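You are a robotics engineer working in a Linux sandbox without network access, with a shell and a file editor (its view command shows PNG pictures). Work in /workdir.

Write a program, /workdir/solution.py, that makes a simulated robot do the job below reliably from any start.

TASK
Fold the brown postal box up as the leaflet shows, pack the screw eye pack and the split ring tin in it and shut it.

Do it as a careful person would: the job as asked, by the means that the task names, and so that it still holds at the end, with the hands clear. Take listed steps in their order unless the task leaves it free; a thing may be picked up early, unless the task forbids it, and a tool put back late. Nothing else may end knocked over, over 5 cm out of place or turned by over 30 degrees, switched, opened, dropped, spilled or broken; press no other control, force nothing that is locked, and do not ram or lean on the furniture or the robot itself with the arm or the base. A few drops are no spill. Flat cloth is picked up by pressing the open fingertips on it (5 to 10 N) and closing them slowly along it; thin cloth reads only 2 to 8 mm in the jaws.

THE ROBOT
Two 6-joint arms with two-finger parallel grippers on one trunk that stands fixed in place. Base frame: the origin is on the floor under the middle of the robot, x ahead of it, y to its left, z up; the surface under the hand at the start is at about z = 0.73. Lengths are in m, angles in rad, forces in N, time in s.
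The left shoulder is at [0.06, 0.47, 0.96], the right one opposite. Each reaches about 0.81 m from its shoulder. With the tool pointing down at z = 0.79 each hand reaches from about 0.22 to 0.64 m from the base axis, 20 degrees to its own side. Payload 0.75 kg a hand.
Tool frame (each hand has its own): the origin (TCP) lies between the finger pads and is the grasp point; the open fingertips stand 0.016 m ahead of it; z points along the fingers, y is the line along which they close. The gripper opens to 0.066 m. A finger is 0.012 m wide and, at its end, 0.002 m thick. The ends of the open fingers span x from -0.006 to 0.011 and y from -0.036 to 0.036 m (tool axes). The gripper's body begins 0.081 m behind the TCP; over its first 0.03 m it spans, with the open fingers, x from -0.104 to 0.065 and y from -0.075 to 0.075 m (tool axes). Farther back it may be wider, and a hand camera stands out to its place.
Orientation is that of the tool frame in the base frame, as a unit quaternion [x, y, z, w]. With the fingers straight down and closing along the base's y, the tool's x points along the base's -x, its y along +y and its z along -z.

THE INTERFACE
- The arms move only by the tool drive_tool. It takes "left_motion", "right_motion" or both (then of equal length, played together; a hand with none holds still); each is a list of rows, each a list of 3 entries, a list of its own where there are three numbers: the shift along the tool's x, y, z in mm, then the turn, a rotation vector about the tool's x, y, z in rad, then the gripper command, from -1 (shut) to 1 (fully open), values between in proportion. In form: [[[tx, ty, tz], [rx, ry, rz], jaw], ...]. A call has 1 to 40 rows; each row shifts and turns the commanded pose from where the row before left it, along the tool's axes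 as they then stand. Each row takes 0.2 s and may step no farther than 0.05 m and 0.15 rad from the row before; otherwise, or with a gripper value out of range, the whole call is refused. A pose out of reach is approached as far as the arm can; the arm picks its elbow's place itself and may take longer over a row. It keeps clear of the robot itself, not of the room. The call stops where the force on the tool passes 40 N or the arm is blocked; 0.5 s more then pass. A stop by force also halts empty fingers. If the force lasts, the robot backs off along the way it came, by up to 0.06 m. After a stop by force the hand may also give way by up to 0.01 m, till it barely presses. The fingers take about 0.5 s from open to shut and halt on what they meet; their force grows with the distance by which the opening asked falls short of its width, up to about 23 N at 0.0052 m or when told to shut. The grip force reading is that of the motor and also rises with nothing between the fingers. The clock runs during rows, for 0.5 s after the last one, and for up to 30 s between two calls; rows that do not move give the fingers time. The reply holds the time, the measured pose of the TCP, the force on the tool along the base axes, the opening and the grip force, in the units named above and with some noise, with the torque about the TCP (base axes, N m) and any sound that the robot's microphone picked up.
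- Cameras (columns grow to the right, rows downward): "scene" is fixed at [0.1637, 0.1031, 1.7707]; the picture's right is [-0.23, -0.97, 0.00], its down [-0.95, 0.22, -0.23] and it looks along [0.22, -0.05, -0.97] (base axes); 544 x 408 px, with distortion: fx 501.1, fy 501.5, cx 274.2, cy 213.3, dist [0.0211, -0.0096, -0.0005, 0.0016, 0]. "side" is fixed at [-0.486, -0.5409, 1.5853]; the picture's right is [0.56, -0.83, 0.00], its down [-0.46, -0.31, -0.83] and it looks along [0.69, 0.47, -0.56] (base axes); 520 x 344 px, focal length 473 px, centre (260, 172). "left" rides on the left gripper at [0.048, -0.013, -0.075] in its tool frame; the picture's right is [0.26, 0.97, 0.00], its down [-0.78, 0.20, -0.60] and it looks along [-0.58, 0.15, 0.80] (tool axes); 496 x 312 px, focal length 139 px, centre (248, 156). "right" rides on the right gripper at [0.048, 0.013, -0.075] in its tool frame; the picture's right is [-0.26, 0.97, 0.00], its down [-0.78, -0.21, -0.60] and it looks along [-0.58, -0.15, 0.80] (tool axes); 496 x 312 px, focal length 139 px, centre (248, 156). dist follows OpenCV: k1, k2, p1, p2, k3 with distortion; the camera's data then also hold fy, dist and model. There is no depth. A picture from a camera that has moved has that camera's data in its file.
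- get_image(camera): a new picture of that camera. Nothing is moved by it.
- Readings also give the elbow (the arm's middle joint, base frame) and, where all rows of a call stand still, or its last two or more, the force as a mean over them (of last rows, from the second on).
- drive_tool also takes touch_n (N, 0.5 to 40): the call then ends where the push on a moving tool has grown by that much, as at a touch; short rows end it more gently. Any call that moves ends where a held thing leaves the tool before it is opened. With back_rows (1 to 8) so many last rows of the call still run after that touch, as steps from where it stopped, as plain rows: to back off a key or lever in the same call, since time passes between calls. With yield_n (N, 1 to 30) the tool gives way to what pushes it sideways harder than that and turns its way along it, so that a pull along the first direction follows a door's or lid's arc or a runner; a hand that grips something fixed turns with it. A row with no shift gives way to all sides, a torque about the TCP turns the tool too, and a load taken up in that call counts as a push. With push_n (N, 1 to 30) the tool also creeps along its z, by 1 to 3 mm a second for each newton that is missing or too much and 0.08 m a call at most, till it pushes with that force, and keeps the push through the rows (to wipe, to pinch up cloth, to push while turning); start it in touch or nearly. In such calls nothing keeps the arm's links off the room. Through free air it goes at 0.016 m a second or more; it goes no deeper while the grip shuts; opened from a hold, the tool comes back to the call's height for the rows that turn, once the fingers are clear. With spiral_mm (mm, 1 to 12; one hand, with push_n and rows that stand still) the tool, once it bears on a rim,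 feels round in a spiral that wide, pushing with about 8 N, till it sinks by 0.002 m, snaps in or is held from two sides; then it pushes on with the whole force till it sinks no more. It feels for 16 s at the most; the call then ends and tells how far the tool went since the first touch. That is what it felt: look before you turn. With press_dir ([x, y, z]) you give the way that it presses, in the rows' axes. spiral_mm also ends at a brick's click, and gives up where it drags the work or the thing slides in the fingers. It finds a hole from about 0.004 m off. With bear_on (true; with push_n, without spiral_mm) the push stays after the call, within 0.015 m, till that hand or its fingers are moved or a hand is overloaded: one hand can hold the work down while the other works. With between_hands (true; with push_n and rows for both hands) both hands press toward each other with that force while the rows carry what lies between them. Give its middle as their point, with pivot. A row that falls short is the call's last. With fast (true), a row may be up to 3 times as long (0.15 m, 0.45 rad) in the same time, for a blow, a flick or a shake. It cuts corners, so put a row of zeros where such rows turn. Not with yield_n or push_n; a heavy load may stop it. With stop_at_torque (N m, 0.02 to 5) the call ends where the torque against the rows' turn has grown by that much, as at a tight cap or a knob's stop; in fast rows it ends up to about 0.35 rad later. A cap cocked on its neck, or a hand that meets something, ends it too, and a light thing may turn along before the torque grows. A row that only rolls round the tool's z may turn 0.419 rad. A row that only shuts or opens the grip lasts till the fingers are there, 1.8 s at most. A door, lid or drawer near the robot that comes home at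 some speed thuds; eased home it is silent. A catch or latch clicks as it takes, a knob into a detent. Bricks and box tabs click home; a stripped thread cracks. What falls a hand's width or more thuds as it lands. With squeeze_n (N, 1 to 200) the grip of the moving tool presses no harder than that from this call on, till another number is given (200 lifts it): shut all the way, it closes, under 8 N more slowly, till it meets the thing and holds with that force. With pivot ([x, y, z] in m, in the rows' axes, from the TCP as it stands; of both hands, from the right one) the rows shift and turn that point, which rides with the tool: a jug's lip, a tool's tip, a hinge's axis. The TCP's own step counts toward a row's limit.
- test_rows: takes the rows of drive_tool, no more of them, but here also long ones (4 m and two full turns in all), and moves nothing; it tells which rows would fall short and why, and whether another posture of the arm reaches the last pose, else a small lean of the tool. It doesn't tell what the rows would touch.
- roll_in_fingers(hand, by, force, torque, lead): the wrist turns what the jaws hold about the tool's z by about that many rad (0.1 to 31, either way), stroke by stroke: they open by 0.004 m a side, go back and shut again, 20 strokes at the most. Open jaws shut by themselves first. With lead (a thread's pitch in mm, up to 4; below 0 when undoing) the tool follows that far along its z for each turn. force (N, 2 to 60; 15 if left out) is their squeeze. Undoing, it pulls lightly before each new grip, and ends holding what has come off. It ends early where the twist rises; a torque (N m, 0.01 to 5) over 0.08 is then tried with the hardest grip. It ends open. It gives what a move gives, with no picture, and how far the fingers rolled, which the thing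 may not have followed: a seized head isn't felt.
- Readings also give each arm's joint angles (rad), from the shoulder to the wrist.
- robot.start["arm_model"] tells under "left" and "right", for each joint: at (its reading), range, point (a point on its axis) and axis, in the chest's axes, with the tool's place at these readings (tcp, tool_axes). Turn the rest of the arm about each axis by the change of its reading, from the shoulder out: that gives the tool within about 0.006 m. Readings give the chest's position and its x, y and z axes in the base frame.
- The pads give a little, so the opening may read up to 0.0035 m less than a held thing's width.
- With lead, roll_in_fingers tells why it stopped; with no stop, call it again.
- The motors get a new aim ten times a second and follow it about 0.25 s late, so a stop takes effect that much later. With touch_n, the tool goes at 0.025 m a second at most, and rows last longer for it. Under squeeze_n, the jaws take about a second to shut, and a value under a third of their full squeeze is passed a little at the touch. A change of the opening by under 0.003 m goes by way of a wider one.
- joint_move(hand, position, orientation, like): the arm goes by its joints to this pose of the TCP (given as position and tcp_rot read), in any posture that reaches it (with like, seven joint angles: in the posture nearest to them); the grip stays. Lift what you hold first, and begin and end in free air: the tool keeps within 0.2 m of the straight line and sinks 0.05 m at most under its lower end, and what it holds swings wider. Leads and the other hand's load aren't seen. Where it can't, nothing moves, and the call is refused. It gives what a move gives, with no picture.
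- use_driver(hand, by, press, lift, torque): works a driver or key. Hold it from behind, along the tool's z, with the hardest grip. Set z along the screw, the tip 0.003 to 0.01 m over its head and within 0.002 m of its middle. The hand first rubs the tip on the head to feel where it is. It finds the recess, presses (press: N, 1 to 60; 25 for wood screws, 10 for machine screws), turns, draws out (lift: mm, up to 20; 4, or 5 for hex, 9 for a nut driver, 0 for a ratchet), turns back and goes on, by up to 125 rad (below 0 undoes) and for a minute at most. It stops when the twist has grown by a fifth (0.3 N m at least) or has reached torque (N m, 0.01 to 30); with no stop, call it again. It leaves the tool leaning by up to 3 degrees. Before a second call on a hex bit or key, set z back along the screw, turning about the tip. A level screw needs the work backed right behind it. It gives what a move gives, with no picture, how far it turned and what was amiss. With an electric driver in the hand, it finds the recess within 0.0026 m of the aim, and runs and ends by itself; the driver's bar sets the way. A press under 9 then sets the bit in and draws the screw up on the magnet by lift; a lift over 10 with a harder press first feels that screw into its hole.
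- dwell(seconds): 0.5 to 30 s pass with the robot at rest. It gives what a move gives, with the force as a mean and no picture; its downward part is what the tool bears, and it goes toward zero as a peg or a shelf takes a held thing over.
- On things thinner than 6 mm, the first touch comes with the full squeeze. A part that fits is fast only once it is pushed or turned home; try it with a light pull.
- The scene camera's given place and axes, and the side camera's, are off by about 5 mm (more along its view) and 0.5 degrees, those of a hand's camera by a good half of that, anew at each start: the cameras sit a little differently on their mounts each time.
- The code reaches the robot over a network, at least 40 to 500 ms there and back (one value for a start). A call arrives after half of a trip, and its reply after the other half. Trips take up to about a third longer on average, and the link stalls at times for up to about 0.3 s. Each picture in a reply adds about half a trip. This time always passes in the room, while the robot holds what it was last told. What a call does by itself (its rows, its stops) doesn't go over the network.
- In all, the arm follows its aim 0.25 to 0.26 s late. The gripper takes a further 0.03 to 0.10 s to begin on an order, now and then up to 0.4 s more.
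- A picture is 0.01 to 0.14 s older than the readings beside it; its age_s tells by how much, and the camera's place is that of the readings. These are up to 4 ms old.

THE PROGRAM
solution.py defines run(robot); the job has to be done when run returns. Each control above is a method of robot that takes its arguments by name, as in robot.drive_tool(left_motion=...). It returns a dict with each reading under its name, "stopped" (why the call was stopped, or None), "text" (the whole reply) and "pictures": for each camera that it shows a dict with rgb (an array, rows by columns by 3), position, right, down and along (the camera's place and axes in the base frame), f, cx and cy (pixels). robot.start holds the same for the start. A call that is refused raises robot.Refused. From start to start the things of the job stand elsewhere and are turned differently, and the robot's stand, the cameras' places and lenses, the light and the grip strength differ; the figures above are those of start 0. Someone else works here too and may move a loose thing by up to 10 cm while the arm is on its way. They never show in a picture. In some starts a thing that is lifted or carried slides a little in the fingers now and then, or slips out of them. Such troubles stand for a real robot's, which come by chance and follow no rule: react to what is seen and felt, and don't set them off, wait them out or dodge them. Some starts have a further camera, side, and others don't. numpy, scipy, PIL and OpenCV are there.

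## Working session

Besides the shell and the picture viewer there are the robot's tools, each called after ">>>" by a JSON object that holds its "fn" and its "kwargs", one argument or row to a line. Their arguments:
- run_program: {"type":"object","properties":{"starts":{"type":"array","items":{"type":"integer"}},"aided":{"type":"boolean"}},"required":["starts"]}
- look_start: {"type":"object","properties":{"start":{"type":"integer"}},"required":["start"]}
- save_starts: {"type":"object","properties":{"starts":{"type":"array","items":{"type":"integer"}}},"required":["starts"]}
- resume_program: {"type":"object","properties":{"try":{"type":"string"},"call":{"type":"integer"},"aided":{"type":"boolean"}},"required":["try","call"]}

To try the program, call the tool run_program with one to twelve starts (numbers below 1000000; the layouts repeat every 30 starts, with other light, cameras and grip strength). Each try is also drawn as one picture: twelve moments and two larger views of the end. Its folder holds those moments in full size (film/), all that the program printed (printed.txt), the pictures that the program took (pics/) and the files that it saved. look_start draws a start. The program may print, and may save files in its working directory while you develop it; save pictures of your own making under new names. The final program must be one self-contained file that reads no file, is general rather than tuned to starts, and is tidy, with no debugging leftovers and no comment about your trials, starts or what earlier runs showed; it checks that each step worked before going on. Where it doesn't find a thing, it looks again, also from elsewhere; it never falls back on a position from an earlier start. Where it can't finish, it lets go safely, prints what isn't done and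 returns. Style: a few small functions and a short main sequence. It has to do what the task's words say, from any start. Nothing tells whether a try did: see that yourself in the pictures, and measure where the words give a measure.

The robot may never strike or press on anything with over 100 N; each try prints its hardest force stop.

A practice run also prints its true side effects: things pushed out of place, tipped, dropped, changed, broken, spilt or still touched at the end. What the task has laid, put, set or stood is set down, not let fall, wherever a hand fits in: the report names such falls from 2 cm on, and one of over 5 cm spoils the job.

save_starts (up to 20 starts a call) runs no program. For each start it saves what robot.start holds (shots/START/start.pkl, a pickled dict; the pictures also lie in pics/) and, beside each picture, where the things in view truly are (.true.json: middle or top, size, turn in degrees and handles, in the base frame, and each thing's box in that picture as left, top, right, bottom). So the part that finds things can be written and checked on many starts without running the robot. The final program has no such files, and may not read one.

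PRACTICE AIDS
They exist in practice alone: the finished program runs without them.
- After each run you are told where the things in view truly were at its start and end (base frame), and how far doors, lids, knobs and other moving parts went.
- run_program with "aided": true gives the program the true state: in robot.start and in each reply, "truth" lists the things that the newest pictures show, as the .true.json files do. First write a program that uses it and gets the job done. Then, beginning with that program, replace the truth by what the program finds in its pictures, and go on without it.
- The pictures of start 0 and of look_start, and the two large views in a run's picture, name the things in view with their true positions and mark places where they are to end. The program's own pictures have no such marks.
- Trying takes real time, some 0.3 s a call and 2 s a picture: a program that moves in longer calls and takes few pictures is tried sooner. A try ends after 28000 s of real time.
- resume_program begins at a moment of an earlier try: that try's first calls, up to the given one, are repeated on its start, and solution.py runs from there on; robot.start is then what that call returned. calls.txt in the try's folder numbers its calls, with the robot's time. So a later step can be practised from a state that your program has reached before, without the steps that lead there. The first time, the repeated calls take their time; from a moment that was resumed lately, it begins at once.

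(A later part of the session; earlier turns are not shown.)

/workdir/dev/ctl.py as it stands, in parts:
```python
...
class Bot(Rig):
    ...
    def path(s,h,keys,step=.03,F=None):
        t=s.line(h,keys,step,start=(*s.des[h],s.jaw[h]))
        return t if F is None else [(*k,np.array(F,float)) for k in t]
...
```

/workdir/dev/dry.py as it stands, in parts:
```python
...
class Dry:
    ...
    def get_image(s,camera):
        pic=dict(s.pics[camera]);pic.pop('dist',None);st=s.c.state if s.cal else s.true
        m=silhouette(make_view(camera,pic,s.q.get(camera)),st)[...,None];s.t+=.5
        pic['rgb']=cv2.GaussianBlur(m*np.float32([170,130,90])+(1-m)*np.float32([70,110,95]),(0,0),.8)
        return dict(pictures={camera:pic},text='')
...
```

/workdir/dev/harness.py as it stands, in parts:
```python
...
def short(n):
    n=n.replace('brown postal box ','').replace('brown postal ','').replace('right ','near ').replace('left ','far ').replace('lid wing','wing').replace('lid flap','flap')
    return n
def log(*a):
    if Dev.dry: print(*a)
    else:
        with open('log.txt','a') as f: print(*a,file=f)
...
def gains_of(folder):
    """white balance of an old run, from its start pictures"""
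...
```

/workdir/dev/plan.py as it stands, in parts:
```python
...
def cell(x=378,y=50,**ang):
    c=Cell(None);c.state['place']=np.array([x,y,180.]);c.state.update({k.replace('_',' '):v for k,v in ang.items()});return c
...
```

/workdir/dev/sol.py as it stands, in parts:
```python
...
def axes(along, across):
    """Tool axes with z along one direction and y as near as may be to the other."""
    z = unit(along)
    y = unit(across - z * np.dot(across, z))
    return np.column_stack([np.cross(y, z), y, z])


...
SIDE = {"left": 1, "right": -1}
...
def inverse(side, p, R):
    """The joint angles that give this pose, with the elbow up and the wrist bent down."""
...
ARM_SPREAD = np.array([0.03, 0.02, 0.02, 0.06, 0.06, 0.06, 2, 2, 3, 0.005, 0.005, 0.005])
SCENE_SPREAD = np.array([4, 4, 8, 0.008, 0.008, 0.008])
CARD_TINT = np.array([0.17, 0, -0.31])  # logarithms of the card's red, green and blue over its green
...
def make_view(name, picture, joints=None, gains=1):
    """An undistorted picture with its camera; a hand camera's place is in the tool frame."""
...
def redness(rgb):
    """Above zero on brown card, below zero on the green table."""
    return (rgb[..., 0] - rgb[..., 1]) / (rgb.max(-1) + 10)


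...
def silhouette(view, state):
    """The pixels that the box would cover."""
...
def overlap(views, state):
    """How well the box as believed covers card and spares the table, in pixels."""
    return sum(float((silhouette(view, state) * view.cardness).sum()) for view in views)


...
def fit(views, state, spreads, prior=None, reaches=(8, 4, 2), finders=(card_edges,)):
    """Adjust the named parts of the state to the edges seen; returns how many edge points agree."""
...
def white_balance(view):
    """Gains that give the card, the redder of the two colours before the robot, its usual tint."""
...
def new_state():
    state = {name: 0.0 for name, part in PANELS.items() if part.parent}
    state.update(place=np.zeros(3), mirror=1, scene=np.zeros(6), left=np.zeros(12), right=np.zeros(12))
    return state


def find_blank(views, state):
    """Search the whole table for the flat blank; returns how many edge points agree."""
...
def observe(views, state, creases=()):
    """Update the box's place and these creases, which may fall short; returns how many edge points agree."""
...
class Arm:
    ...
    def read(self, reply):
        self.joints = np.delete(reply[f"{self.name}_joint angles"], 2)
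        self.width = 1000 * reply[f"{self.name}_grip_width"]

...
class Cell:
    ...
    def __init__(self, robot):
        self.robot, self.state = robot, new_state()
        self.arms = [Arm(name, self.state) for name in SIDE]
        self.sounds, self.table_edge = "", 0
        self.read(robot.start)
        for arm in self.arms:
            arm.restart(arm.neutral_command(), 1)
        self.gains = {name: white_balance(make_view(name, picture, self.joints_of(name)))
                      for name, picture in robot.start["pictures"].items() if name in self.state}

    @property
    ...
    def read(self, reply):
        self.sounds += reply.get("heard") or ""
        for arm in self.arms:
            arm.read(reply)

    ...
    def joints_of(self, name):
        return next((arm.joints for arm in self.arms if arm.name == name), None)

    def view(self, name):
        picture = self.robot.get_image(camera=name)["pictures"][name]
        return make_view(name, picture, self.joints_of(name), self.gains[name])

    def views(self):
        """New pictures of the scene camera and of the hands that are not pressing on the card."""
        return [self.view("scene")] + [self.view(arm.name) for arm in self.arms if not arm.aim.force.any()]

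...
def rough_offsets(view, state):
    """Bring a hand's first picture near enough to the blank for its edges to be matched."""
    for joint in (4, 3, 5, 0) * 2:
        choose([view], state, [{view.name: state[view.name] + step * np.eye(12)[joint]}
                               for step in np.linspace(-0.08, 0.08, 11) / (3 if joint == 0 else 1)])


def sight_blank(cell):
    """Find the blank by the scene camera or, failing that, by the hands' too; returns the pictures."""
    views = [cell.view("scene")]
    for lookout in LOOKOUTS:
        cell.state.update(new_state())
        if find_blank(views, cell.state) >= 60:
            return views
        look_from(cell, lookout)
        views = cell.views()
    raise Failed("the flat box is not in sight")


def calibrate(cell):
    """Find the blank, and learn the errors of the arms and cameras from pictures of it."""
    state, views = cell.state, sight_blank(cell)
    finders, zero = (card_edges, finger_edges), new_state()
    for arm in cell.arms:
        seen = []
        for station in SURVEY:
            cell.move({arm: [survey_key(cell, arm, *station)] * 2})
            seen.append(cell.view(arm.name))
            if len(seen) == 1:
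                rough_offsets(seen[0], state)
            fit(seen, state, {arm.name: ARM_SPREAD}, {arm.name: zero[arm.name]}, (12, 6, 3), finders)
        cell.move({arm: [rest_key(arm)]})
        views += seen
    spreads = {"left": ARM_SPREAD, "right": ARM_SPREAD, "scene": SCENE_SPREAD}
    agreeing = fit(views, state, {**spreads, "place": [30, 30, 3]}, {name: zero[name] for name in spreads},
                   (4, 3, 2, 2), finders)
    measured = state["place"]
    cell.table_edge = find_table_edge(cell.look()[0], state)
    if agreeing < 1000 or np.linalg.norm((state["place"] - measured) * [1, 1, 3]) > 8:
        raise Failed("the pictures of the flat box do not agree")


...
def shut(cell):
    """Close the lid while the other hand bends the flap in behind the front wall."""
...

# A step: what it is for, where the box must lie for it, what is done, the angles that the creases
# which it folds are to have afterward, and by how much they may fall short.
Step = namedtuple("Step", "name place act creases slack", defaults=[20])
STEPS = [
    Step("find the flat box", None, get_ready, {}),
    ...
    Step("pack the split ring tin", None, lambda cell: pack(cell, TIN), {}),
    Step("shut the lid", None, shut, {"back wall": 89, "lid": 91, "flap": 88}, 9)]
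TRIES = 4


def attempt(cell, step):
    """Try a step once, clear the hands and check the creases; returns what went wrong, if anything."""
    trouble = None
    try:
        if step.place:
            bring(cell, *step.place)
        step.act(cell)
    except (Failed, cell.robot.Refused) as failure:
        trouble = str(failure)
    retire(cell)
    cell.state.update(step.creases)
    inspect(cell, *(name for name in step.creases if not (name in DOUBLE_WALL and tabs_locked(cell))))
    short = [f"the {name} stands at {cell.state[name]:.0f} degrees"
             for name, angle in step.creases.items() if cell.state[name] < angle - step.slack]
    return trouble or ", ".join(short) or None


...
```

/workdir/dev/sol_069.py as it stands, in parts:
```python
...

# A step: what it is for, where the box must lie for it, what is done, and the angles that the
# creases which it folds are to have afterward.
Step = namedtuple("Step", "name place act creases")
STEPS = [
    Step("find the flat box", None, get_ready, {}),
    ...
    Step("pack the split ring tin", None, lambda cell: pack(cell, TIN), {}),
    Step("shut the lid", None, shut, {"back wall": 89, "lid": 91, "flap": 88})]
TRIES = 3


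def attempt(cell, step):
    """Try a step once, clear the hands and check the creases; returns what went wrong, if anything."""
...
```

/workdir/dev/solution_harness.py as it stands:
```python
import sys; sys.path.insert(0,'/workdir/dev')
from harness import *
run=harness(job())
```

View /workdir/runs/088_start155/pics/000_right.png

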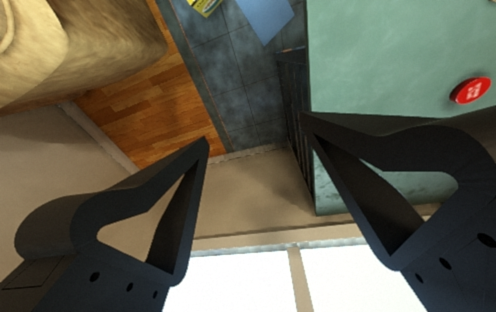

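```bash
cd /workdir; cat > tmp/wb3.py <<'E'
import sys,pickle,json,glob,os; sys.path.insert(0,'/workdir/dev')
from harness import *
np.set_printoptions(precision=0,suppress=True,linewidth=250)
D=pickle.load(open('/tmp/wb.pkl','rb'));NEW={}
for run,(G,st,P) in D.items():
    line=run[5:].ljust(13);NEW[run]={}
    for cam in('scene','left','right'):
        V=[make_view(c,p,q) for c,p,q in P[:11] if c==cam];T=[]
        for v in V:
            col=v.rgb[(cv2.erode(silhouette(v,st),np.ones((5,5)))>0)&(v.rgb.max(-1)>60)]+1;T.append(np.log(col/col[:,1:2]))
        ref=CARD_TINT-np.median(np.vstack(T),0);g=white_balance(V[0]);NEW[run][cam]=g/G[cam]
        line+=f" | old {(100*(np.log(G[cam])-ref))[[0,2]]} new {(100*(np.log(g)-ref))[[0,2]]}"
    print(line)
pickle.dump(NEW,open('/tmp/newgain.pkl','wb'))
E
python3 tmp/wb3.py
cat > tmp/shut4.py <<'E'
import sys,pickle; sys.path.insert(0,'/workdir/dev')
from harness import *
S=pickle.load(open('/tmp/shut.pkl','rb'));NEW=pickle.load(open('/tmp/newgain.pkl','rb'))
def regain(v,g):
    rgb=np.float32(v.rgb*g);return v._replace(rgb=rgb,cardness=np.clip((redness(rgb) - 0.03) * 10, -1, 1) * (rgb.max(-1) > 45))
T=[]
for run,call,V,st,A,tp in S:
    key=run if run in NEW else 'runs/088_'+run.split('_')[1]
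    if key in NEW: V=[regain(v,NEW[key][v.name]) for v in V]
    T.append((run,call,V,st,A,tp))
    if run[5:7]!='08' and A.get('lid',0)>90: continue
    s=dict(st);n=observe(V,s,('back wall','lid','flap'));s0=dict(st);observe(V,s0,())
    print(run[5:],call,n,[round(s[k]) for k in('back wall','lid','flap')],[round(A.get(k,-99)) for k in('back wall','lid','flap')],[round(overlap([v],s)-overlap([v],s0)) for v in V])
pickle.dump(T,open('/tmp/shut_new.pkl','wb'))
E
python3 tmp/shut4.py
```

```text
065_start30   | old [ 1. -2.] new [ 0. -1.] | old [ 2. -4.] new [ 2. -4.] | old [-1.  1.] new [-0. -1.]
065_start31   | old [-1. -0.] new [-1.  0.] | old [ 2. -2.] new [ 2. -2.] | old [-3.  2.] new [-2.  1.]
065_start32   | old [ 0. -1.] new [ 1. -1.] | old [ 5. -4.] new [ 4. -4.] | old [-3.  2.] new [-3.  2.]
065_start34   | old [ 1. -1.] new [ 1. -1.] | old [ 1. -1.] new [ 2. -2.] | old [-0.  0.] new [ 0. -0.]
065_start35   | old [-0. -0.] new [ 1. -1.] | old [ 2. -2.] new [ 3. -3.] | old [-1. -0.] new [-0. -0.]
065_start36   | old [ 1. -2.] new [ 0. -0.] | old [ 2. -2.] new [ 2. -3.] | old [-1.  1.] new [-1.  2.]
065_start37   | old [ 1. -1.] new [ 0. -1.] | old [ 3. -2.] new [ 2. -2.] | old [-1.  1.] new [-0.  0.]
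065_start39   | old [ 1. -1.] new [ 0. -0.] | old [ 2. -3.] new [ 2. -3.] | old [ 0. -1.] new [-1.  0.]
065_start40   | old [-1.  0.] new [ 0. -1.] | old [ 2. -1.] new [ 3. -3.] | old [-1.  1.] new [-2.  2.]
065_start41   | old [-3.  2.] new [-0.  0.] | old [ 4. -4.] new [ 4. -4.] | old [-2.  1.] new [-2.  1.]
065_start44   | old [ 3. -3.] new [ 1. -1.] | old [ 2. -2.] new [ 1. -2.] | old [-1.  1.] new [-0. -1.]
065_start58   | old [ 1. -2.] new [ 0. -1.] | old [ 3. -4.] new [ 3. -3.] | old [-1.  1.] new [-1.  1.]
070_start61   | old [ 0. -1.] new [ 1. -1.] | old [ 1. -1.] new [ 1. -2.] | old [ 0. -0.] new [ 1. -1.]
070_start62   | old [-0.  0.] new [ 0. -0.] | old [ 3. -4.] new [ 2. -3.] | old [-1.  0.] new [-1.  1.]
070_start64   | old [ 1. -1.] new [ 1. -1.] | old [ 2. -2.] new [ 2. -3.] | old [-0.  1.] new [ 0. -0.]
070_start67   | old [ 1. -1.] new [ 1. -1.] | old [ 3. -3.] new [ 3. -3.] | old [-0. -0.] new [-1.  0.]
070_start69   | old [ 1. -2.] new [ 1. -2.] | old [ 1. -1.] new [ 2. -3.] | old [-0. -0.] new [-1.  1.]
070_start70   | old [-0. -0.] new [ 0. -0.] | old [ 2. -2.] new [ 2. -1.] | old [ 0. -1.] new [-0.  0.]
070_start72   | old [ 1. -1.] new [ 1. -1.] | old [ 1. -2.] new [ 1. -2.] | old [ 0. -0.] new [ 1. -1.]
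070_start73   | old [-0. -0.] new [-0. -0.] | old [ 2. -2.] new [ 1. -2.] | old [-3.  1.] new [-2.  1.]
070_start75   | old [ 1. -1.] new [ 2. -1.] | old [ 3. -3.] new [ 2. -2.] | old [ 0. -0.] new [ 0. -1.]
070_start76   | old [ 2. -3.] new [ 1. -1.] | old [ 3. -5.] new [ 2. -4.] | old [ 1. -1.] new [-2.  2.]
070_start79   | old [ 1. -2.] new [ 1. -2.] | old [ 4. -5.] new [ 2. -3.] | old [-2.  2.] new [-2.  2.]
070_start88   | old [ 1. -1.] new [ 0. -0.] | old [ 1. -2.] new [ 1. -1.] | old [-1.  1.] new [-1.  0.]
071_start101  | old [ 0. -1.] new [ 0. -1.] | old [ 1. -1.] new [ 1. -2.] | old [-1.  1.] new [-1.  1.]
071_start104  | old [ 1. -1.] new [-0.  0.] | old [ 1. -1.] new [ 1. -1.] | old [-2.  1.] new [-1.  0.]
071_start107  | old [-0.  0.] new [ 0. -0.] | old [ 3. -3.] new [ 2. -3.] | old [-1.  0.] new [-1.  1.]
071_start108  | old [ 1. -1.] new [ 1. -1.] | old [ 2. -2.] new [ 2. -2.] | old [ 1. -0.] new [ 1. -1.]
071_start110  | old [ 1. -1.] new [ 1. -1.] | old [ 2. -2.] new [ 2. -2.] | old [-1.  0.] new [-1.  0.]
071_start112  | old [ 1. -2.] new [ 0. -1.] | old [ 1. -2.] new [ 1. -2.] | old [-0.  0.] new [-0. -0.]
071_start113  | old [ 0. -0.] new [ 0. -0.] | old [ 2. -2.] new [ 2. -2.] | old [ 0. -0.] new [-0.  1.]
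071_start114  | old [ 1. -1.] new [ 1. -1.] | old [ 2. -2.] new [ 2. -2.] | old [-0.  0.] new [-0.  0.]
071_start116  | old [ 1. -1.] new [-0. -0.] | old [ 2. -2.] new [ 2. -2.] | old [-1.  1.] new [-1.  0.]
071_start93   | old [ 1. -1.] new [ 1. -1.] | old [ 1. -1.] new [ 1. -1.] | old [-0.  0.] new [ 0. -0.]
071_start95   | old [ 1. -1.] new [ 1. -1.] | old [ 2. -2.] new [ 3. -2.] | old [-1.  1.] new [0. 0.]
071_start98   | old [ 1. -1.] new [ 1. -1.] | old [ 2. -2.] new [ 2. -2.] | old [-2.  0.] new [-1.  1.]
088_start155  | old [ 1. -2.] new [ 0. -1.] | old [ 1. -2.] new [ 4. -6.] | old [ 14. -21.] new [-3.  1.]
088_start159  | old [-0.  0.] new [ 0. -1.] | old [ 1. -1.] new [ 2. -2.] | old [-0. -0.] new [-1.  1.]
058_start25 445 508 [48, 52, 17] [50, 50, 44] [626, 9089, 10886]
058_start25 456 473 [48, 52, 15] [50, 50, 44] [550, 9131, 9811]
058_start25 475 527 [49, 50, 12] [-99, 51, 43] [521, 11797, 9018]
064_start25 449 472 [49, 53, 18] [51, 51, 54] [858, 8136, 10947]
088_start155 514 392 [89, 91, 88] [88, 95, 85] [0, 0, 0]
088_start155 532 409 [89, 91, 88] [88, 95, 85] [0, 0, 0]
088_start159 517 485 [89, 91, 88] [88, 95, 85] [0, 0, 0]
089_start155 510 474 [44, 40, 19] [48, 34, 64] [2909, 8535, 8371]
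089_start155 527 429 [71, 91, 88] [87, 79, 96] [-551, -329, 1679]
089_start155 544 319 [71, 85, 37] [86, 72, 94] [-723, -60, 3066]
089_start155 561 469 [83, 91, 88] [88, 87, 92] [-109, -125, 498]
089_start155 579 376 [89, 91, 88] [88, 95, 85] [0, 0, 0]
087_start155 522 549 [89, 91, 88] [88, 95, 85] [0, 0, 0]
087_start155 540 556 [89, 91, 88] [88, 95, 85] [0, 0, 0]
087_start155 558 535 [89, 91, 88] [88, 95, 85] [0, 0, 0]
087_start155 576 548 [89, 91, 88] [88, 95, 85] [0, 0, 0]
087_start159 550 458 [89, 91, 88] [88, 95, 85] [0, 0, 0]
087_start159 568 476 [89, 91, 88] [88, 95, 85] [0, 0, 0]
087_start159 586 475 [89, 91, 88] [88, 95, 85] [0, 0, 0]
087_start159 604 432 [89, 91, 88] [88, 95, 85] [0, 0, 0]
```

```bash
cd /workdir; cat > tmp/replay.py <<'E'
import sys,pickle,json,glob; sys.path.insert(0,'/workdir/dev')
from harness import *
from PIL import Image
def load(run,G):
    out=[]
    for f in sorted(glob.glob(run+'/pics/*.json')):
        b=f.split('/')[-1]
        if 'true' in b or b.startswith('000'): continue
        k,cam=int(b[:3]),b[4:-5];out.append((k,cam,f[:-5]))
    def view(i):
        k,cam,p=out[i];pic=json.load(open(p+'.json'));pic['rgb']=np.array(Image.open(p+'.png').convert('RGB'));q=None
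        if cam!='scene':
            v0=make_view(cam,pic,None);F=np.column_stack([pic[a] for a in('right','down','along')])
            u,_,vt=np.linalg.svd(F@v0.axes.T);R=u@vt;q=inverse(SIDE[cam],1000*np.array(pic['position'])-R@v0.origin,R)
        return make_view(cam,pic,q,G[cam])
    return out,view
def calib(view):
    st=new_state();views=[view(0)];find_blank(views,st);finders,zero=(card_edges,finger_edges),new_state();i=1
    for name in SIDE:
        seen=[]
        for s in range(5):
            seen.append(view(i));i+=1
            if len(seen)==1: rough_offsets(seen[0],st)
            fit(seen,st,{name:ARM_SPREAD},{name:zero[name]},(12,6,3),finders)
        views+=seen
    spreads={"left":ARM_SPREAD,"right":ARM_SPREAD,"scene":SCENE_SPREAD}
    n=fit(views,st,{**spreads,"place":[30,30,3]},{name:zero[name] for name in spreads},(4,3,2,2),finders)
    return st,n
if __name__=='__main__':
    run='runs/087_start159';L,view=load(run,gains_of(run));st,n=calib(view);print(n,[x[:2] for x in L[:13]])
    base=[s for s in pickle.load(open('/tmp/shut.pkl','rb')) if s[0]=='runs/088_start159'][0][3]
    for k in('left','right','scene'): print(k,1000*st[k][:6],1000*base[k][:6])
    s={**base,**{k:st[k] for k in('left','right','scene')}}
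    rows=[]
    for j in range(4):
        V=[view(len(L)-12+3*j+i) for i in range(3)]
        s.update({"back wall": 89, "lid": 91, "flap": 88});s0=dict(s);observe(V,s0,())
        observe(V,s,('back wall','lid','flap'));print(s['place'],[round(s[k]) for k in('back wall','lid','flap')],[round(overlap([v],s)-overlap([v],s0)) for v in V])
        print([[round(overlap([v],{**s0,'flap':a})-overlap([v],s0)) for v in V] for a in(76,64,52,40,20)])
E
python3 tmp/replay.py
```

```text
2255 [(3, 'scene'), (5, 'left'), (8, 'left'), (11, 'left'), (13, 'left'), (16, 'left'), (20, 'right'), (22, 'right'), (25, 'right'), (27, 'right'), (30, 'right'), (32, 'scene'), (33, 'left')]
left [-2.  -4.9  3.2 -0.9 11.  97.3] [ 0.2 -3.4  4.4  0.9 10.1 98.6]
right [ 11.5   8.7 -13.2 -10.8  -1.2 123.6] [  8.8   7.4  -9.5 -10.1  -2.3 122.5]
scene [1459.1 1494.6  296.2    8.6   -8.3    7.5] [1286.  1072.8  362.7    8.1   -8.2    8.7]
[365.   11.1 182.5] [89, 91, 88] [0, 0, 0]
[[0, 0, 0], [14, 0, 0], [-292, 0, 0], [-628, 0, 0], [-1055, -7, -9]]
[364.5  11.4 182.6] [89, 91, 88] [0, 0, 0]
[[0, 0, 0], [8, 0, 0], [-318, 0, 0], [-646, 0, 0], [-1078, -7, -13]]
[364.7  11.9 182.7] [89, 91, 88] [0, 0, 0]
[[0, 0, 0], [22, 0, 0], [-278, 0, 0], [-608, 0, 0], [-1034, -7, -18]]
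[364.7  11.7 182.6] [89, 91, 88] [0, 0, 0]
[[0, 0, 0], [3, 0, 0], [-317, 0, 0], [-643, 0, 0], [-1075, -6, -10]]
```

```bash
cd /workdir; cat > tmp/replay2.py <<'E'
import sys; sys.path.insert(0,'/workdir/tmp')
from replay import *
run='runs/087_start159';L,view=load(run,gains_of(run));st,n=calib(view)
base=[s for s in pickle.load(open('/tmp/shut.pkl','rb')) if s[0]=='runs/088_start159'][0][3]
VV=[[view(len(L)-12+3*j+i) for i in range(3)] for j in range(4)]
for name in [None,'near side','far side','near front ear','far front ear','near back ear','far back ear','near wing','far wing']:
    s={**base,**{k:st[k] for k in('left','right','scene')}}
    if name: s[name]=78 if 'side' in name or 'wing' in name else 69
    out=[]
    for V in VV:
        s.update({"back wall": 89, "lid": 91, "flap": 88});observe(V,s,('back wall','lid','flap'));out.append([round(s[k]) for k in('back wall','lid','flap')])
    print(name,out,s['place'])
for dy in(-6,-4,-2,2,4,6):
    out=[]
    for V in VV:
        s={**base,**{k:st[k] for k in('left','right','scene')}};s['place']=np.array([365,11.5+dy,182.5]);observe(V,s,('back wall','lid','flap'));out.append([round(s[k]) for k in('back wall','lid','flap')])
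    print(dy,out)
E
python3 tmp/replay2.py
```

```text
None [[89, 91, 88], [89, 91, 88], [89, 91, 88], [89, 91, 88]] [364.7  11.7 182.6]
near side [[89, 91, 88], [89, 91, 88], [89, 91, 88], [89, 91, 88]] [366.2  11.6 182.7]
far side [[89, 91, 88], [89, 91, 88], [89, 91, 88], [89, 91, 88]] [363.5  11.7 182.7]
near front ear [[89, 91, 88], [89, 91, 88], [89, 91, 88], [89, 91, 88]] [364.8  11.5 182.9]
far front ear [[89, 91, 88], [89, 91, 88], [89, 91, 88], [89, 91, 88]] [364.8  11.5 182.4]
near back ear [[89, 91, 88], [89, 91, 88], [89, 91, 88], [89, 91, 88]] [364.8  11.9 182.4]
far back ear [[89, 91, 88], [89, 91, 88], [89, 91, 88], [89, 91, 88]] [364.8  11.9 183. ]
near wing [[89, 91, 88], [89, 91, 88], [89, 91, 88], [89, 91, 88]] [365.   11.7 182.7]
far wing [[89, 91, 88], [89, 91, 88], [89, 91, 88], [89, 91, 88]] [364.7  11.7 182.6]
-6 [[89, 91, 88], [89, 91, 88], [89, 91, 88], [89, 91, 88]]
-4 [[89, 91, 88], [89, 91, 88], [89, 91, 88], [89, 91, 88]]
-2 [[89, 91, 88], [89, 91, 88], [89, 91, 88], [89, 91, 88]]
2 [[89, 91, 88], [89, 91, 88], [89, 91, 88], [89, 91, 88]]
4 [[89, 91, 88], [89, 91, 88], [89, 91, 88], [89, 91, 88]]
6 [[89, 91, 88], [89, 91, 88], [89, 91, 88], [89, 91, 88]]
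```

```bash
cd /workdir; python3 - <<'E'
import re
def sub(path,a,b):
    s=open(path).read();assert s.count(a)==1,(path,a);open(path,'w').write(s.replace(a,b))
sub('src/c_motion.py','''        self.gains = {name: white_balance(make_view(name, picture, self.joints_of(name)))
                      for name, picture in robot.start["pictures"].items() if name in self.state}
''','''        self.gains = dict.fromkeys(["scene", *SIDE], 1)
''')
sub('src/c_motion.py','''    def view(self, name):
        picture = self.robot.get_image(camera=name)["pictures"][name]
''','''    def view(self, name, balance=False):
        """A new picture; one that shows the flat blank may also set its camera's white balance."""
        picture = self.robot.get_image(camera=name)["pictures"][name]
        if balance:
            self.gains[name] = white_balance(make_view(name, picture, self.joints_of(name)))
''')
sub('src/d_setup.py','''    views = [cell.view("scene")]
''','''    views = [cell.view("scene", balance=True)]
''')
sub('src/d_setup.py','''        views = cell.views()
    raise''','''        views = [cell.view(name, balance=True) for name in cell.gains]
    raise''')
sub('src/d_setup.py','seen.append(cell.view(arm.name))','seen.append(cell.view(arm.name, balance=not seen))')
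sub('src/j_job.py','''# A step: what it is for, where the box must lie for it, what is done, the angles that the creases
# which it folds are to have afterward, and by how much they may fall short.
Step = namedtuple("Step", "name place act creases slack", defaults=[20])
''','''# A step: what it is for, where the box must lie for it, what is done, and the angles that the
# creases which it folds are to have afterward.
Step = namedtuple("Step", "name place act creases")
''')
sub('src/j_job.py','''"flap": 88}, 9)]
TRIES = 4
''','''"flap": 88})]
SLACK = 20  # degrees by which a crease may fall short, unless it has a least angle of its own
LEAST = {"back wall": 80, "lid": 82, "flap": 42}
TRIES = 4
''')
sub('src/j_job.py','if cell.state[name] < angle - step.slack]','if cell.state[name] < LEAST.get(name, angle - SLACK)]')
E
grep -n "slack\|gains" src/*.py dev/harness.py dev/dry.py; cp dev/solution_harness.py solution.py; python3 dev/dry.py 21 2>&1 | tail -25; cp dev/sol_087.py solution.py; diff dev/sol.py dev/sol_087.py
```

```text
src/b_vision.py:15:def make_view(name, picture, joints=None, gains=1):
src/b_vision.py:17:    rgb, focal = np.float32(np.multiply(picture["rgb"], gains)), picture["f"]
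src/b_vision.py:309:    """The angle of a nearly upright wall whose top edge shows against the table."""
src/c_motion.py:99:        self.gains = dict.fromkeys(["scene", *SIDE], 1)
src/c_motion.py:151:        """A stop slackens both arms. One for losing touch with a held thing is no reason to give up."""
src/c_motion.py:185:            self.gains[name] = white_balance(make_view(name, picture, self.joints_of(name)))
src/c_motion.py:186:        return make_view(name, picture, self.joints_of(name), self.gains[name])
src/d_setup.py:34:        views = [cell.view(name, balance=True) for name in cell.gains]
dev/harness.py:96:def gains_of(folder):
dry ok 1021 s
  land:908/drive:638 left leaflet -5
  engage:922/drive:638 left leaflet -3
  flick:929/drive:638 left leaflet -5
  bend_to:938/drive:638 hands 17; right plate 24; right near back ear 1; right far back ear 1; left near front ear 1; left far front ear 1
  bend_to:942/drive:638 hands 17; right near back ear 2; right far back ear 2; left near front ear 2; left far front ear 2
  fold_over:968/drive:638 hands 17
  fold_ear:991/drive:638 right near back ear 1; right far back ear 1; left near front ear 1; left far front ear 1
  drag:863/drive:638 left front wall 0; left wall top 0; left inner wall 0; left near front ear 4; right flap 1
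  lift_and_lower:1329/drive:638 right flap 1
  lift_and_lower:1331/drive:638 right flap 2
600c600,601
<         self.gains = dict.fromkeys(["scene", *SIDE], 1)
---
>         self.gains = {name: white_balance(make_view(name, picture, self.joints_of(name)))
>                       for name, picture in robot.start["pictures"].items() if name in self.state}
682,683c683
<     def view(self, name, balance=False):
<         """A new picture; one that shows the flat blank may also set its camera's white balance."""
---
>     def view(self, name):
685,686d684
<         if balance:
<             self.gains[name] = white_balance(make_view(name, picture, self.joints_of(name)))
781c779
<     views = [cell.view("scene", balance=True)]
---
>     views = [cell.view("scene")]
787c785
<         views = [cell.view(name, balance=True) for name in cell.gains]
---
>         views = cell.views()
799c797
<             seen.append(cell.view(arm.name, balance=not seen))
---
>             seen.append(cell.view(arm.name))
1371,1373c1369,1371
< # A step: what it is for, where the box must lie for it, what is done, and the angles that the
< # creases which it folds are to have afterward.
< Step = namedtuple("Step", "name place act creases")
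---
> # A step: what it is for, where the box must lie for it, what is done, the angles that the creases
> # which it folds are to have afterward, and by how much they may fall short.
> Step = namedtuple("Step", "name place act creases slack", defaults=[20])
1400,1402c1398
<     Step("shut the lid", None, shut, {"back wall": 89, "lid": 91, "flap": 88})]
< SLACK = 20  # degrees by which a crease may fall short, unless it has a least angle of its own
< LEAST = {"back wall": 80, "lid": 82, "flap": 42}
---
>     Step("shut the lid", None, shut, {"back wall": 89, "lid": 91, "flap": 88}, 9)]
1419c1415
<              for name, angle in step.creases.items() if cell.state[name] < LEAST.get(name, angle - SLACK)]
---
>              for name, angle in step.creases.items() if cell.state[name] < angle - step.slack]
```

```bash
cd /workdir; cp dev/sol.py dev/sol_090.py; cp dev/sol_090.py solution.py; python3 -m pyflakes solution.py 2>&1 | head
```

```text
python3.13: No module named pyflakes
```

>>> {"fn": "run_program", "kwargs": {
  "starts": [154,156,158,160,162,165,167,169,170,172,185,189]
}}

```text
start 154: the program ran to its end; ended at 1133 s after 517 calls; force stops 0; side effects: none; picture: runs/090_start154/film.png
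truly, at the start (base frame, m): brown postal box middle [0.376, 0.018, 0.731], turned 156.0 degrees; screw eye pack middle [0.29, 0.317, 0.738], turned 154.0 degrees; brown postal box inside top [0.376, 0.016, 0.733], turned 156.0 degrees; split ring tin middle [0.355, -0.351, 0.738], turned 132.0 degrees; brown postal box left lid wing middle [0.401, -0.203, 0.731], turned to 0.0 degrees (shut 90.0, open 0.0); brown postal box lid middle [0.299, -0.153, 0.731], turned to -0.0 degrees (shut 90.0, open 0.0); brown postal box lid flap middle [0.263, -0.232, 0.731], turned to -0.0 degrees (shut 90.0, open 0.0); brown postal box left back ear middle [0.453, -0.119, 0.731], turned to 0.0 degrees (shut 90.0, open 0.0); brown postal box back wall middle [0.336, -0.07, 0.731], turned to -0.0 degrees (shut 90.0, open 0.0); brown postal box right side middle [0.261, 0.07, 0.731], turned to -0.0 degrees (shut 90.0, open 0.0); brown postal box right front ear middle [0.3, 0.154, 0.731], turned to -0.0 degrees (shut 90.0, open 0.0); brown postal box right lid wing middle [0.194, -0.109, 0.731], turned to 0.0 degrees (shut 90.0, open 0.0); brown postal box right back ear middle [0.223, -0.015, 0.731], turned to 0.0 degrees (shut 90.0, open 0.0); brown postal box left side middle [0.491, -0.035, 0.731], turned to -0.0 degrees (shut 90.0, open 0.0); brown postal box front wall middle [0.416, 0.105, 0.731], turned to -0.0 degrees (shut 90.0, open 0.0); brown postal box wall top middle [0.43, 0.135, 0.731], turned to -0.0 degrees (shut 90.0, open 0.0)
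truly, at the end (base frame, m): brown postal box middle [0.365, 0.01, 0.731], turned -178.0 degrees; screw eye pack middle [0.396, 0.008, 0.741], turned 91.0 degrees; brown postal box inside top [0.366, 0.009, 0.733], turned -178.0 degrees; split ring tin middle [0.331, 0.002, 0.741], turned -155.0 degrees; brown postal box wall top middle [0.364, 0.074, 0.791], turned to 89.9 degrees (shut 90.0, open 0.0); brown postal box front wall middle [0.364, 0.077, 0.761], turned to 89.5 degrees (shut 90.0, open 0.0); brown postal box right front ear middle [0.297, 0.072, 0.761], turned to 89.6 degrees (shut 90.0, open 0.0); brown postal box inner wall middle [0.364, 0.07, 0.761], turned to 89.4 degrees (shut 90.0, open 0.0); brown postal box lid flap middle [0.364, 0.065, 0.759], turned to 84.8 degrees (shut 90.0, open 0.0); brown postal box back wall middle [0.367, -0.057, 0.761], turned to 88.0 degrees (shut 90.0, open 0.0); brown postal box left front ear middle [0.431, 0.076, 0.761], turned to 89.6 degrees (shut 90.0, open 0.0); brown postal box left back ear middle [0.434, -0.051, 0.761], turned to 89.5 degrees (shut 90.0, open 0.0); brown postal box lid middle [0.366, 0.003, 0.787], turned to 95.0 degrees (shut 90.0, open 0.0); brown postal box right side middle [0.269, 0.008, 0.761], turned to 90.7 degrees (shut 90.0, open 0.0); brown postal box left side middle [0.462, 0.013, 0.761], turned to 89.8 degrees (shut 90.0, open 0.0); brown postal box left lid wing middle [0.456, 0.008, 0.765], turned to 95.3 degrees (shut 90.0, open 0.0)
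truly, parts that move: brown postal box left lid wing turns from 90 (shut) to 0 (open) degrees: 0 at the start, 0 to 168.3 on the way, 95.3 at the end; brown postal box lid turns from 90 (shut) to 0 (open) degrees: -0 at the start, -0.2 to 95 on the way, 95 at the end; brown postal box lid flap turns from 90 (shut) to 0 (open) degrees: -0 at the start, -0 to 114.4 on the way, 84.8 at the end; brown postal box left back ear turns from 90 (shut) to 0 (open) degrees: 0 at the start, -41.9 to 153.8 on the way, 89.5 at the end; brown postal box back wall turns from 90 (shut) to 0 (open) degrees: -0 at the start, -0.3 to 90.4 on the way, 88 at the end; brown postal box right side turns from 90 (shut) to 0 (open) degrees: -0 at the start, -0 to 159 on the way, 90.7 at the end; brown postal box right front ear turns from 90 (shut) to 0 (open) degrees: -0 at the start, -71 to 157.7 on the way, 89.6 at the end; brown postal box right lid wing turns from 90 (shut) to 0 (open) degrees: 0 at the start, 0 to 166.2 on the way, 94.8 at the end
Trying to pack the split ring tin: the fingers missed the split ring tin.
The box is folded up, packed and shut.

start 156: the program ran to its end; ended at 1182 s after 510 calls; force stops 0; side effects: none; picture: runs/090_start156/film.png
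truly, at the start (base frame, m): brown postal box middle [0.445, 0.043, 0.731], turned -177.0 degrees; screw eye pack middle [0.575, 0.325, 0.738], turned 117.0 degrees; brown postal box inside top [0.445, 0.041, 0.733], turned -177.0 degrees; split ring tin middle [0.596, -0.471, 0.738], turned -129.0 degrees; brown postal box right lid wing middle [0.343, -0.154, 0.731], turned to 0.0 degrees (shut 90.0, open 0.0); brown postal box lid middle [0.457, -0.144, 0.731], turned to -0.0 degrees (shut 90.0, open 0.0); brown postal box lid flap middle [0.462, -0.23, 0.731], turned to -0.0 degrees (shut 90.0, open 0.0); brown postal box right back ear middle [0.325, -0.057, 0.731], turned to 0.0 degrees (shut 90.0, open 0.0); brown postal box back wall middle [0.451, -0.053, 0.731], turned to -0.0 degrees (shut 90.0, open 0.0); brown postal box left lid wing middle [0.57, -0.14, 0.731], turned to 0.0 degrees (shut 90.0, open 0.0); brown postal box right side middle [0.319, 0.035, 0.731], turned to -0.0 degrees (shut 90.0, open 0.0); brown postal box left back ear middle [0.577, -0.042, 0.731], turned to 0.0 degrees (shut 90.0, open 0.0); brown postal box left side middle [0.571, 0.05, 0.731], turned to -0.0 degrees (shut 90.0, open 0.0); brown postal box right front ear middle [0.314, 0.128, 0.731], turned to -0.0 degrees (shut 90.0, open 0.0); blue plug middle [0.608, 0.672, 0.736], turned -90.0 degrees; brown postal box front wall middle [0.439, 0.139, 0.731], turned to -0.0 degrees (shut 90.0, open 0.0)
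truly, at the end (base frame, m): brown postal box middle [0.364, 0.006, 0.731], turned -178.0 degrees; screw eye pack middle [0.397, 0.003, 0.741], turned 91.0 degrees; brown postal box inside top [0.365, 0.005, 0.733], turned -178.0 degrees; split ring tin middle [0.332, 0.002, 0.741], turned -37.0 degrees; brown postal box wall top middle [0.363, 0.07, 0.791], turned to 89.8 degrees (shut 90.0, open 0.0); brown postal box front wall middle [0.362, 0.073, 0.761], turned to 89.5 degrees (shut 90.0, open 0.0); brown postal box right front ear middle [0.295, 0.068, 0.761], turned to 89.6 degrees (shut 90.0, open 0.0); brown postal box right back ear middle [0.299, -0.059, 0.761], turned to 89.5 degrees (shut 90.0, open 0.0); brown postal box inner wall middle [0.363, 0.066, 0.761], turned to 89.5 degrees (shut 90.0, open 0.0); brown postal box back wall middle [0.367, -0.061, 0.761], turned to 88.0 degrees (shut 90.0, open 0.0); brown postal box lid flap middle [0.363, 0.062, 0.759], turned to 84.8 degrees (shut 90.0, open 0.0); brown postal box left front ear middle [0.43, 0.072, 0.761], turned to 89.6 degrees (shut 90.0, open 0.0); brown postal box left back ear middle [0.434, -0.055, 0.761], turned to 89.5 degrees (shut 90.0, open 0.0); brown postal box lid middle [0.365, -0.001, 0.787], turned to 95.0 degrees (shut 90.0, open 0.0); brown postal box right lid wing middle [0.274, -0.001, 0.765], turned to 93.7 degrees (shut 90.0, open 0.0); brown postal box right side middle [0.268, 0.003, 0.761], turned to 89.9 degrees (shut 90.0, open 0.0)
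truly, parts that move: brown postal box right lid wing turns from 90 (shut) to 0 (open) degrees: 0 at the start, 0 to 164.2 on the way, 93.7 at the end; brown postal box lid turns from 90 (shut) to 0 (open) degrees: -0 at the start, -0.3 to 95 on the way, 95 at the end; brown postal box lid flap turns from 90 (shut) to 0 (open) degrees: -0 at the start, -0 to 119.8 on the way, 84.8 at the end; brown postal box right back ear turns from 90 (shut) to 0 (open) degrees: 0 at the start, -70 to 155.7 on the way, 89.5 at the end; brown postal box back wall turns from 90 (shut) to 0 (open) degrees: -0 at the start, -0.3 to 90.4 on the way, 88 at the end; brown postal box left lid wing turns from 90 (shut) to 0 (open) degrees: 0 at the start, 0 to 163.3 on the way, 94.6 at the end; brown postal box right side turns from 90 (shut) to 0 (open) degrees: -0 at the start, -0 to 158.8 on the way, 89.9 at the end; brown postal box left back ear turns from 90 (shut) to 0 (open) degrees: 0 at the start, -35.8 to 153.2 on the way, 89.5 at the end
The box is folded up, packed and shut.

start 158: the program ran to its end; ended at 1169 s after 494 calls; force stops 0; side effects: none; picture: runs/090_start158/film.png
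truly, at the start (base frame, m): brown postal box middle [0.371, -0.005, 0.731], turned -168.0 degrees; screw eye pack middle [0.432, 0.257, 0.738], turned -32.0 degrees; brown postal box inside top [0.371, -0.006, 0.733], turned -168.0 degrees; split ring tin middle [0.485, -0.409, 0.738], turned -39.0 degrees; brown postal box front wall middle [0.351, 0.089, 0.731], turned to -0.0 degrees (shut 90.0, open 0.0); brown postal box wall top middle [0.344, 0.122, 0.731], turned to -0.0 degrees (shut 90.0, open 0.0); brown postal box inner wall middle [0.337, 0.153, 0.731], turned to -0.0 degrees (shut 90.0, open 0.0); brown postal box right front ear middle [0.228, 0.06, 0.731], turned to -0.0 degrees (shut 90.0, open 0.0); brown postal box left front ear middle [0.475, 0.112, 0.731], turned to -0.0 degrees (shut 90.0, open 0.0); brown postal box right side middle [0.247, -0.031, 0.731], turned to -0.0 degrees (shut 90.0, open 0.0); brown postal box lid middle [0.409, -0.188, 0.731], turned to -0.0 degrees (shut 90.0, open 0.0); brown postal box left side middle [0.494, 0.021, 0.731], turned to -0.0 degrees (shut 90.0, open 0.0); brown postal box right lid wing middle [0.299, -0.215, 0.731], turned to 0.0 degrees (shut 90.0, open 0.0); brown postal box lid flap middle [0.427, -0.273, 0.731], turned to -0.0 degrees (shut 90.0, open 0.0); brown postal box back wall middle [0.391, -0.099, 0.731], turned to -0.0 degrees (shut 90.0, open 0.0); brown postal box right back ear middle [0.267, -0.121, 0.731], turned to 0.0 degrees (shut 90.0, open 0.0)
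truly, at the end (base frame, m): brown postal box middle [0.361, 0.009, 0.731], turned -179.0 degrees; screw eye pack middle [0.392, 0.012, 0.741], turned -89.0 degrees; brown postal box inside top [0.361, 0.008, 0.733], turned -179.0 degrees; split ring tin middle [0.328, 0.004, 0.741], turned 45.0 degrees; brown postal box wall top middle [0.36, 0.073, 0.791], turned to 90.2 degrees (shut 90.0, open 0.0); brown postal box front wall middle [0.36, 0.076, 0.761], turned to 89.5 degrees (shut 90.0, open 0.0); brown postal box right front ear middle [0.293, 0.072, 0.761], turned to 89.6 degrees (shut 90.0, open 0.0); brown postal box inner wall middle [0.36, 0.069, 0.761], turned to 89.1 degrees (shut 90.0, open 0.0); brown postal box lid flap middle [0.36, 0.065, 0.759], turned to 84.8 degrees (shut 90.0, open 0.0); brown postal box right back ear middle [0.294, -0.055, 0.761], turned to 89.5 degrees (shut 90.0, open 0.0); brown postal box back wall middle [0.362, -0.058, 0.761], turned to 88.1 degrees (shut 90.0, open 0.0); brown postal box left front ear middle [0.427, 0.074, 0.761], turned to 89.6 degrees (shut 90.0, open 0.0); brown postal box left back ear middle [0.429, -0.053, 0.761], turned to 89.5 degrees (shut 90.0, open 0.0); brown postal box lid middle [0.361, 0.002, 0.787], turned to 95.0 degrees (shut 90.0, open 0.0); brown postal box right side middle [0.264, 0.008, 0.761], turned to 89.8 degrees (shut 90.0, open 0.0); brown postal box right lid wing middle [0.271, 0.003, 0.765], turned to 94.7 degrees (shut 90.0, open 0.0)
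truly, parts that move: brown postal box front wall turns from 90 (shut) to 0 (open) degrees: -0 at the start, -0 to 90.4 on the way, 89.5 at the end; brown postal box wall top turns from 90 (shut) to 0 (open) degrees: -0 at the start, -0.2 to 98 on the way, 90.2 at the end; brown postal box inner wall turns from 90 (shut) to 0 (open) degrees: -0 at the start, -0 to 104 on the way, 89.1 at the end; brown postal box right front ear turns from 90 (shut) to 0 (open) degrees: -0 at the start, -66.7 to 156.8 on the way, 89.6 at the end; brown postal box left front ear turns from 90 (shut) to 0 (open) degrees: -0 at the start, -72.9 to 151.4 on the way, 89.6 at the end; brown postal box right side turns from 90 (shut) to 0 (open) degrees: -0 at the start, -0 to 157.8 on the way, 89.8 at the end; brown postal box lid turns from 90 (shut) to 0 (open) degrees: -0 at the start, -0.2 to 95 on the way, 95 at the end; brown postal box left side turns from 90 (shut) to 0 (open) degrees: -0 at the start, -0 to 159.6 on the way, 89.9 at the end
Trying to make room beside the pack: the fingers missed the screw eye pack.
The box is folded up, packed and shut.

start 160: the program ran to its end; ended at 1048 s after 542 calls; force stops 0; side effects: none; picture: runs/090_start160/film.png
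truly, at the start (base frame, m): brown postal box middle [0.409, 0.073, 0.731], turned 163.0 degrees; screw eye pack middle [0.305, 0.428, 0.738], turned 178.0 degrees; brown postal box inside top [0.409, 0.071, 0.733], turned 163.0 degrees; split ring tin middle [0.472, -0.349, 0.738], turned -176.0 degrees; brown postal box inner wall middle [0.455, 0.228, 0.731], turned to -0.0 degrees (shut 90.0, open 0.0); brown postal box wall top middle [0.446, 0.197, 0.731], turned to -0.0 degrees (shut 90.0, open 0.0); brown postal box lid middle [0.356, -0.107, 0.731], turned to -0.0 degrees (shut 90.0, open 0.0); brown postal box back wall middle [0.382, -0.019, 0.731], turned to -0.0 degrees (shut 90.0, open 0.0); brown postal box front wall middle [0.437, 0.165, 0.731], turned to -0.0 degrees (shut 90.0, open 0.0); brown postal box right lid wing middle [0.246, -0.077, 0.731], turned to 0.0 degrees (shut 90.0, open 0.0); brown postal box right back ear middle [0.262, 0.02, 0.731], turned to 0.0 degrees (shut 90.0, open 0.0); brown postal box lid flap middle [0.331, -0.189, 0.731], turned to -0.0 degrees (shut 90.0, open 0.0); brown postal box right front ear middle [0.315, 0.198, 0.731], turned to -0.0 degrees (shut 90.0, open 0.0); brown postal box left lid wing middle [0.464, -0.142, 0.731], turned to 0.0 degrees (shut 90.0, open 0.0); brown postal box left back ear middle [0.504, -0.052, 0.731], turned to 0.0 degrees (shut 90.0, open 0.0); brown postal box left front ear middle [0.556, 0.126, 0.731], turned to -0.0 degrees (shut 90.0, open 0.0)
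truly, at the end (base frame, m): brown postal box middle [0.356, -0.006, 0.731], turned -179.0 degrees; brown postal box inside top [0.356, -0.008, 0.733], turned -179.0 degrees; split ring tin middle [0.324, -0.015, 0.741], turned -99.0 degrees; brown postal box wall top middle [0.355, 0.057, 0.791], turned to 89.7 degrees (shut 90.0, open 0.0); brown postal box right back ear middle [0.29, -0.071, 0.761], turned to 89.5 degrees (shut 90.0, open 0.0); brown postal box back wall middle [0.357, -0.074, 0.761], turned to 88.0 degrees (shut 90.0, open 0.0); brown postal box front wall middle [0.355, 0.061, 0.761], turned to 89.5 degrees (shut 90.0, open 0.0); brown postal box right front ear middle [0.288, 0.056, 0.761], turned to 89.6 degrees (shut 90.0, open 0.0); brown postal box inner wall middle [0.355, 0.054, 0.761], turned to 89.6 degrees (shut 90.0, open 0.0); brown postal box lid flap middle [0.355, 0.049, 0.759], turned to 84.8 degrees (shut 90.0, open 0.0); brown postal box left back ear middle [0.424, -0.069, 0.761], turned to 89.5 degrees (shut 90.0, open 0.0); brown postal box left front ear middle [0.422, 0.058, 0.761], turned to 89.6 degrees (shut 90.0, open 0.0); brown postal box lid middle [0.356, -0.013, 0.787], turned to 95.0 degrees (shut 90.0, open 0.0); brown postal box right lid wing middle [0.265, -0.013, 0.765], turned to 93.9 degrees (shut 90.0, open 0.0); brown postal box right side middle [0.259, -0.008, 0.761], turned to 89.8 degrees (shut 90.0, open 0.0); brown postal box left lid wing middle [0.446, -0.01, 0.765], turned to 95.2 degrees (shut 90.0, open 0.0)
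truly, parts that move: brown postal box inner wall turns from 90 (shut) to 0 (open) degrees: -0 at the start, -0 to 103.9 on the way, 89.6 at the end; brown postal box wall top turns from 90 (shut) to 0 (open) degrees: -0 at the start, -0.1 to 97.8 on the way, 89.7 at the end; brown postal box lid turns from 90 (shut) to 0 (open) degrees: -0 at the start, -0.2 to 95 on the way, 95 at the end; brown postal box back wall turns from 90 (shut) to 0 (open) degrees: -0 at the start, -0.2 to 90.4 on the way, 88 at the end; brown postal box front wall turns from 90 (shut) to 0 (open) degrees: -0 at the start, -0 to 90.4 on the way, 89.5 at the end; brown postal box right lid wing turns from 90 (shut) to 0 (open) degrees: 0 at the start, 0 to 166.3 on the way, 93.9 at the end; brown postal box right back ear turns from 90 (shut) to 0 (open) degrees: 0 at the start, -70.5 to 155.8 on the way, 89.5 at the end; brown postal box lid flap turns from 90 (shut) to 0 (open) degrees: -0 at the start, -0 to 118.2 on the way, 84.8 at the end
The box is folded up, packed and shut.

start 162: the program ran to its end; ended at 1122 s after 531 calls; force stops 0; side effects: none; picture: runs/090_start162/film.png
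truly, at the start (base frame, m): brown postal box middle [0.355, 0.042, 0.731], turned 156.0 degrees; screw eye pack middle [0.463, 0.329, 0.738], turned -134.0 degrees; brown postal box inside top [0.354, 0.041, 0.733], turned 156.0 degrees; split ring tin middle [0.54, -0.373, 0.738], turned 176.0 degrees; brown postal box lid middle [0.278, -0.129, 0.731], turned to -0.0 degrees (shut 90.0, open 0.0); brown postal box right front ear middle [0.277, 0.178, 0.731], turned to -0.0 degrees (shut 90.0, open 0.0); brown postal box left lid wing middle [0.381, -0.178, 0.731], turned to 0.0 degrees (shut 90.0, open 0.0); brown postal box back wall middle [0.315, -0.046, 0.731], turned to -0.0 degrees (shut 90.0, open 0.0); brown postal box front wall middle [0.394, 0.13, 0.731], turned to -0.0 degrees (shut 90.0, open 0.0); brown postal box lid flap middle [0.243, -0.208, 0.731], turned to -0.0 degrees (shut 90.0, open 0.0); brown postal box right side middle [0.239, 0.093, 0.731], turned to -0.0 degrees (shut 90.0, open 0.0); brown postal box wall top middle [0.407, 0.16, 0.731], turned to -0.0 degrees (shut 90.0, open 0.0); brown postal box left back ear middle [0.432, -0.094, 0.731], turned to 0.0 degrees (shut 90.0, open 0.0); brown postal box inner wall middle [0.42, 0.19, 0.731], turned to -0.0 degrees (shut 90.0, open 0.0); brown postal box right lid wing middle [0.173, -0.086, 0.731], turned to 0.0 degrees (shut 90.0, open 0.0); brown postal box right back ear middle [0.202, 0.009, 0.731], turned to 0.0 degrees (shut 90.0, open 0.0)
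truly, at the end (base frame, m): brown postal box middle [0.361, 0.008, 0.731], turned -178.0 degrees; screw eye pack middle [0.39, 0.006, 0.741], turned 92.0 degrees; brown postal box inside top [0.361, 0.006, 0.733], turned -178.0 degrees; split ring tin middle [0.324, 0.0, 0.741], turned -102.0 degrees; brown postal box wall top middle [0.359, 0.071, 0.791], turned to 89.5 degrees (shut 90.0, open 0.0); brown postal box front wall middle [0.359, 0.075, 0.761], turned to 89.5 degrees (shut 90.0, open 0.0); brown postal box right front ear middle [0.292, 0.069, 0.761], turned to 89.6 degrees (shut 90.0, open 0.0); brown postal box inner wall middle [0.359, 0.068, 0.761], turned to 89.8 degrees (shut 90.0, open 0.0); brown postal box back wall middle [0.364, -0.06, 0.761], turned to 88.0 degrees (shut 90.0, open 0.0); brown postal box lid flap middle [0.359, 0.063, 0.759], turned to 84.8 degrees (shut 90.0, open 0.0); brown postal box left front ear middle [0.426, 0.074, 0.761], turned to 89.6 degrees (shut 90.0, open 0.0); brown postal box left back ear middle [0.431, -0.053, 0.761], turned to 89.5 degrees (shut 90.0, open 0.0); brown postal box lid middle [0.362, 0.001, 0.787], turned to 95.0 degrees (shut 90.0, open 0.0); brown postal box right lid wing middle [0.271, -0.001, 0.765], turned to 93.8 degrees (shut 90.0, open 0.0); brown postal box right side middle [0.265, 0.004, 0.761], turned to 90.6 degrees (shut 90.0, open 0.0); brown postal box left side middle [0.458, 0.012, 0.761], turned to 89.9 degrees (shut 90.0, open 0.0)
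truly, parts that move: brown postal box lid turns from 90 (shut) to 0 (open) degrees: -0 at the start, -0.3 to 95.1 on the way, 95 at the end; brown postal box right front ear turns from 90 (shut) to 0 (open) degrees: -0 at the start, -69.8 to 157.9 on the way, 89.6 at the end; brown postal box left lid wing turns from 90 (shut) to 0 (open) degrees: 0 at the start, 0 to 165.9 on the way, 94.9 at the end; brown postal box back wall turns from 90 (shut) to 0 (open) degrees: -0 at the start, -0.2 to 90.4 on the way, 88 at the end; brown postal box front wall turns from 90 (shut) to 0 (open) degrees: -0 at the start, -0.1 to 90.4 on the way, 89.5 at the end; brown postal box lid flap turns from 90 (shut) to 0 (open) degrees: -0 at the start, -0 to 114.9 on the way, 84.8 at the end; brown postal box right side turns from 90 (shut) to 0 (open) degrees: -0 at the start, -0 to 158.7 on the way, 90.6 at the end; brown postal box wall top turns from 90 (shut) to 0 (open) degrees: -0 at the start, -0.2 to 97.5 on the way, 89.5 at the end
The box is folded up, packed and shut.

start 165: the program ran to its end; ended at 1043 s after 488 calls; force stops 0; side effects: none; picture: runs/090_start165/film.png
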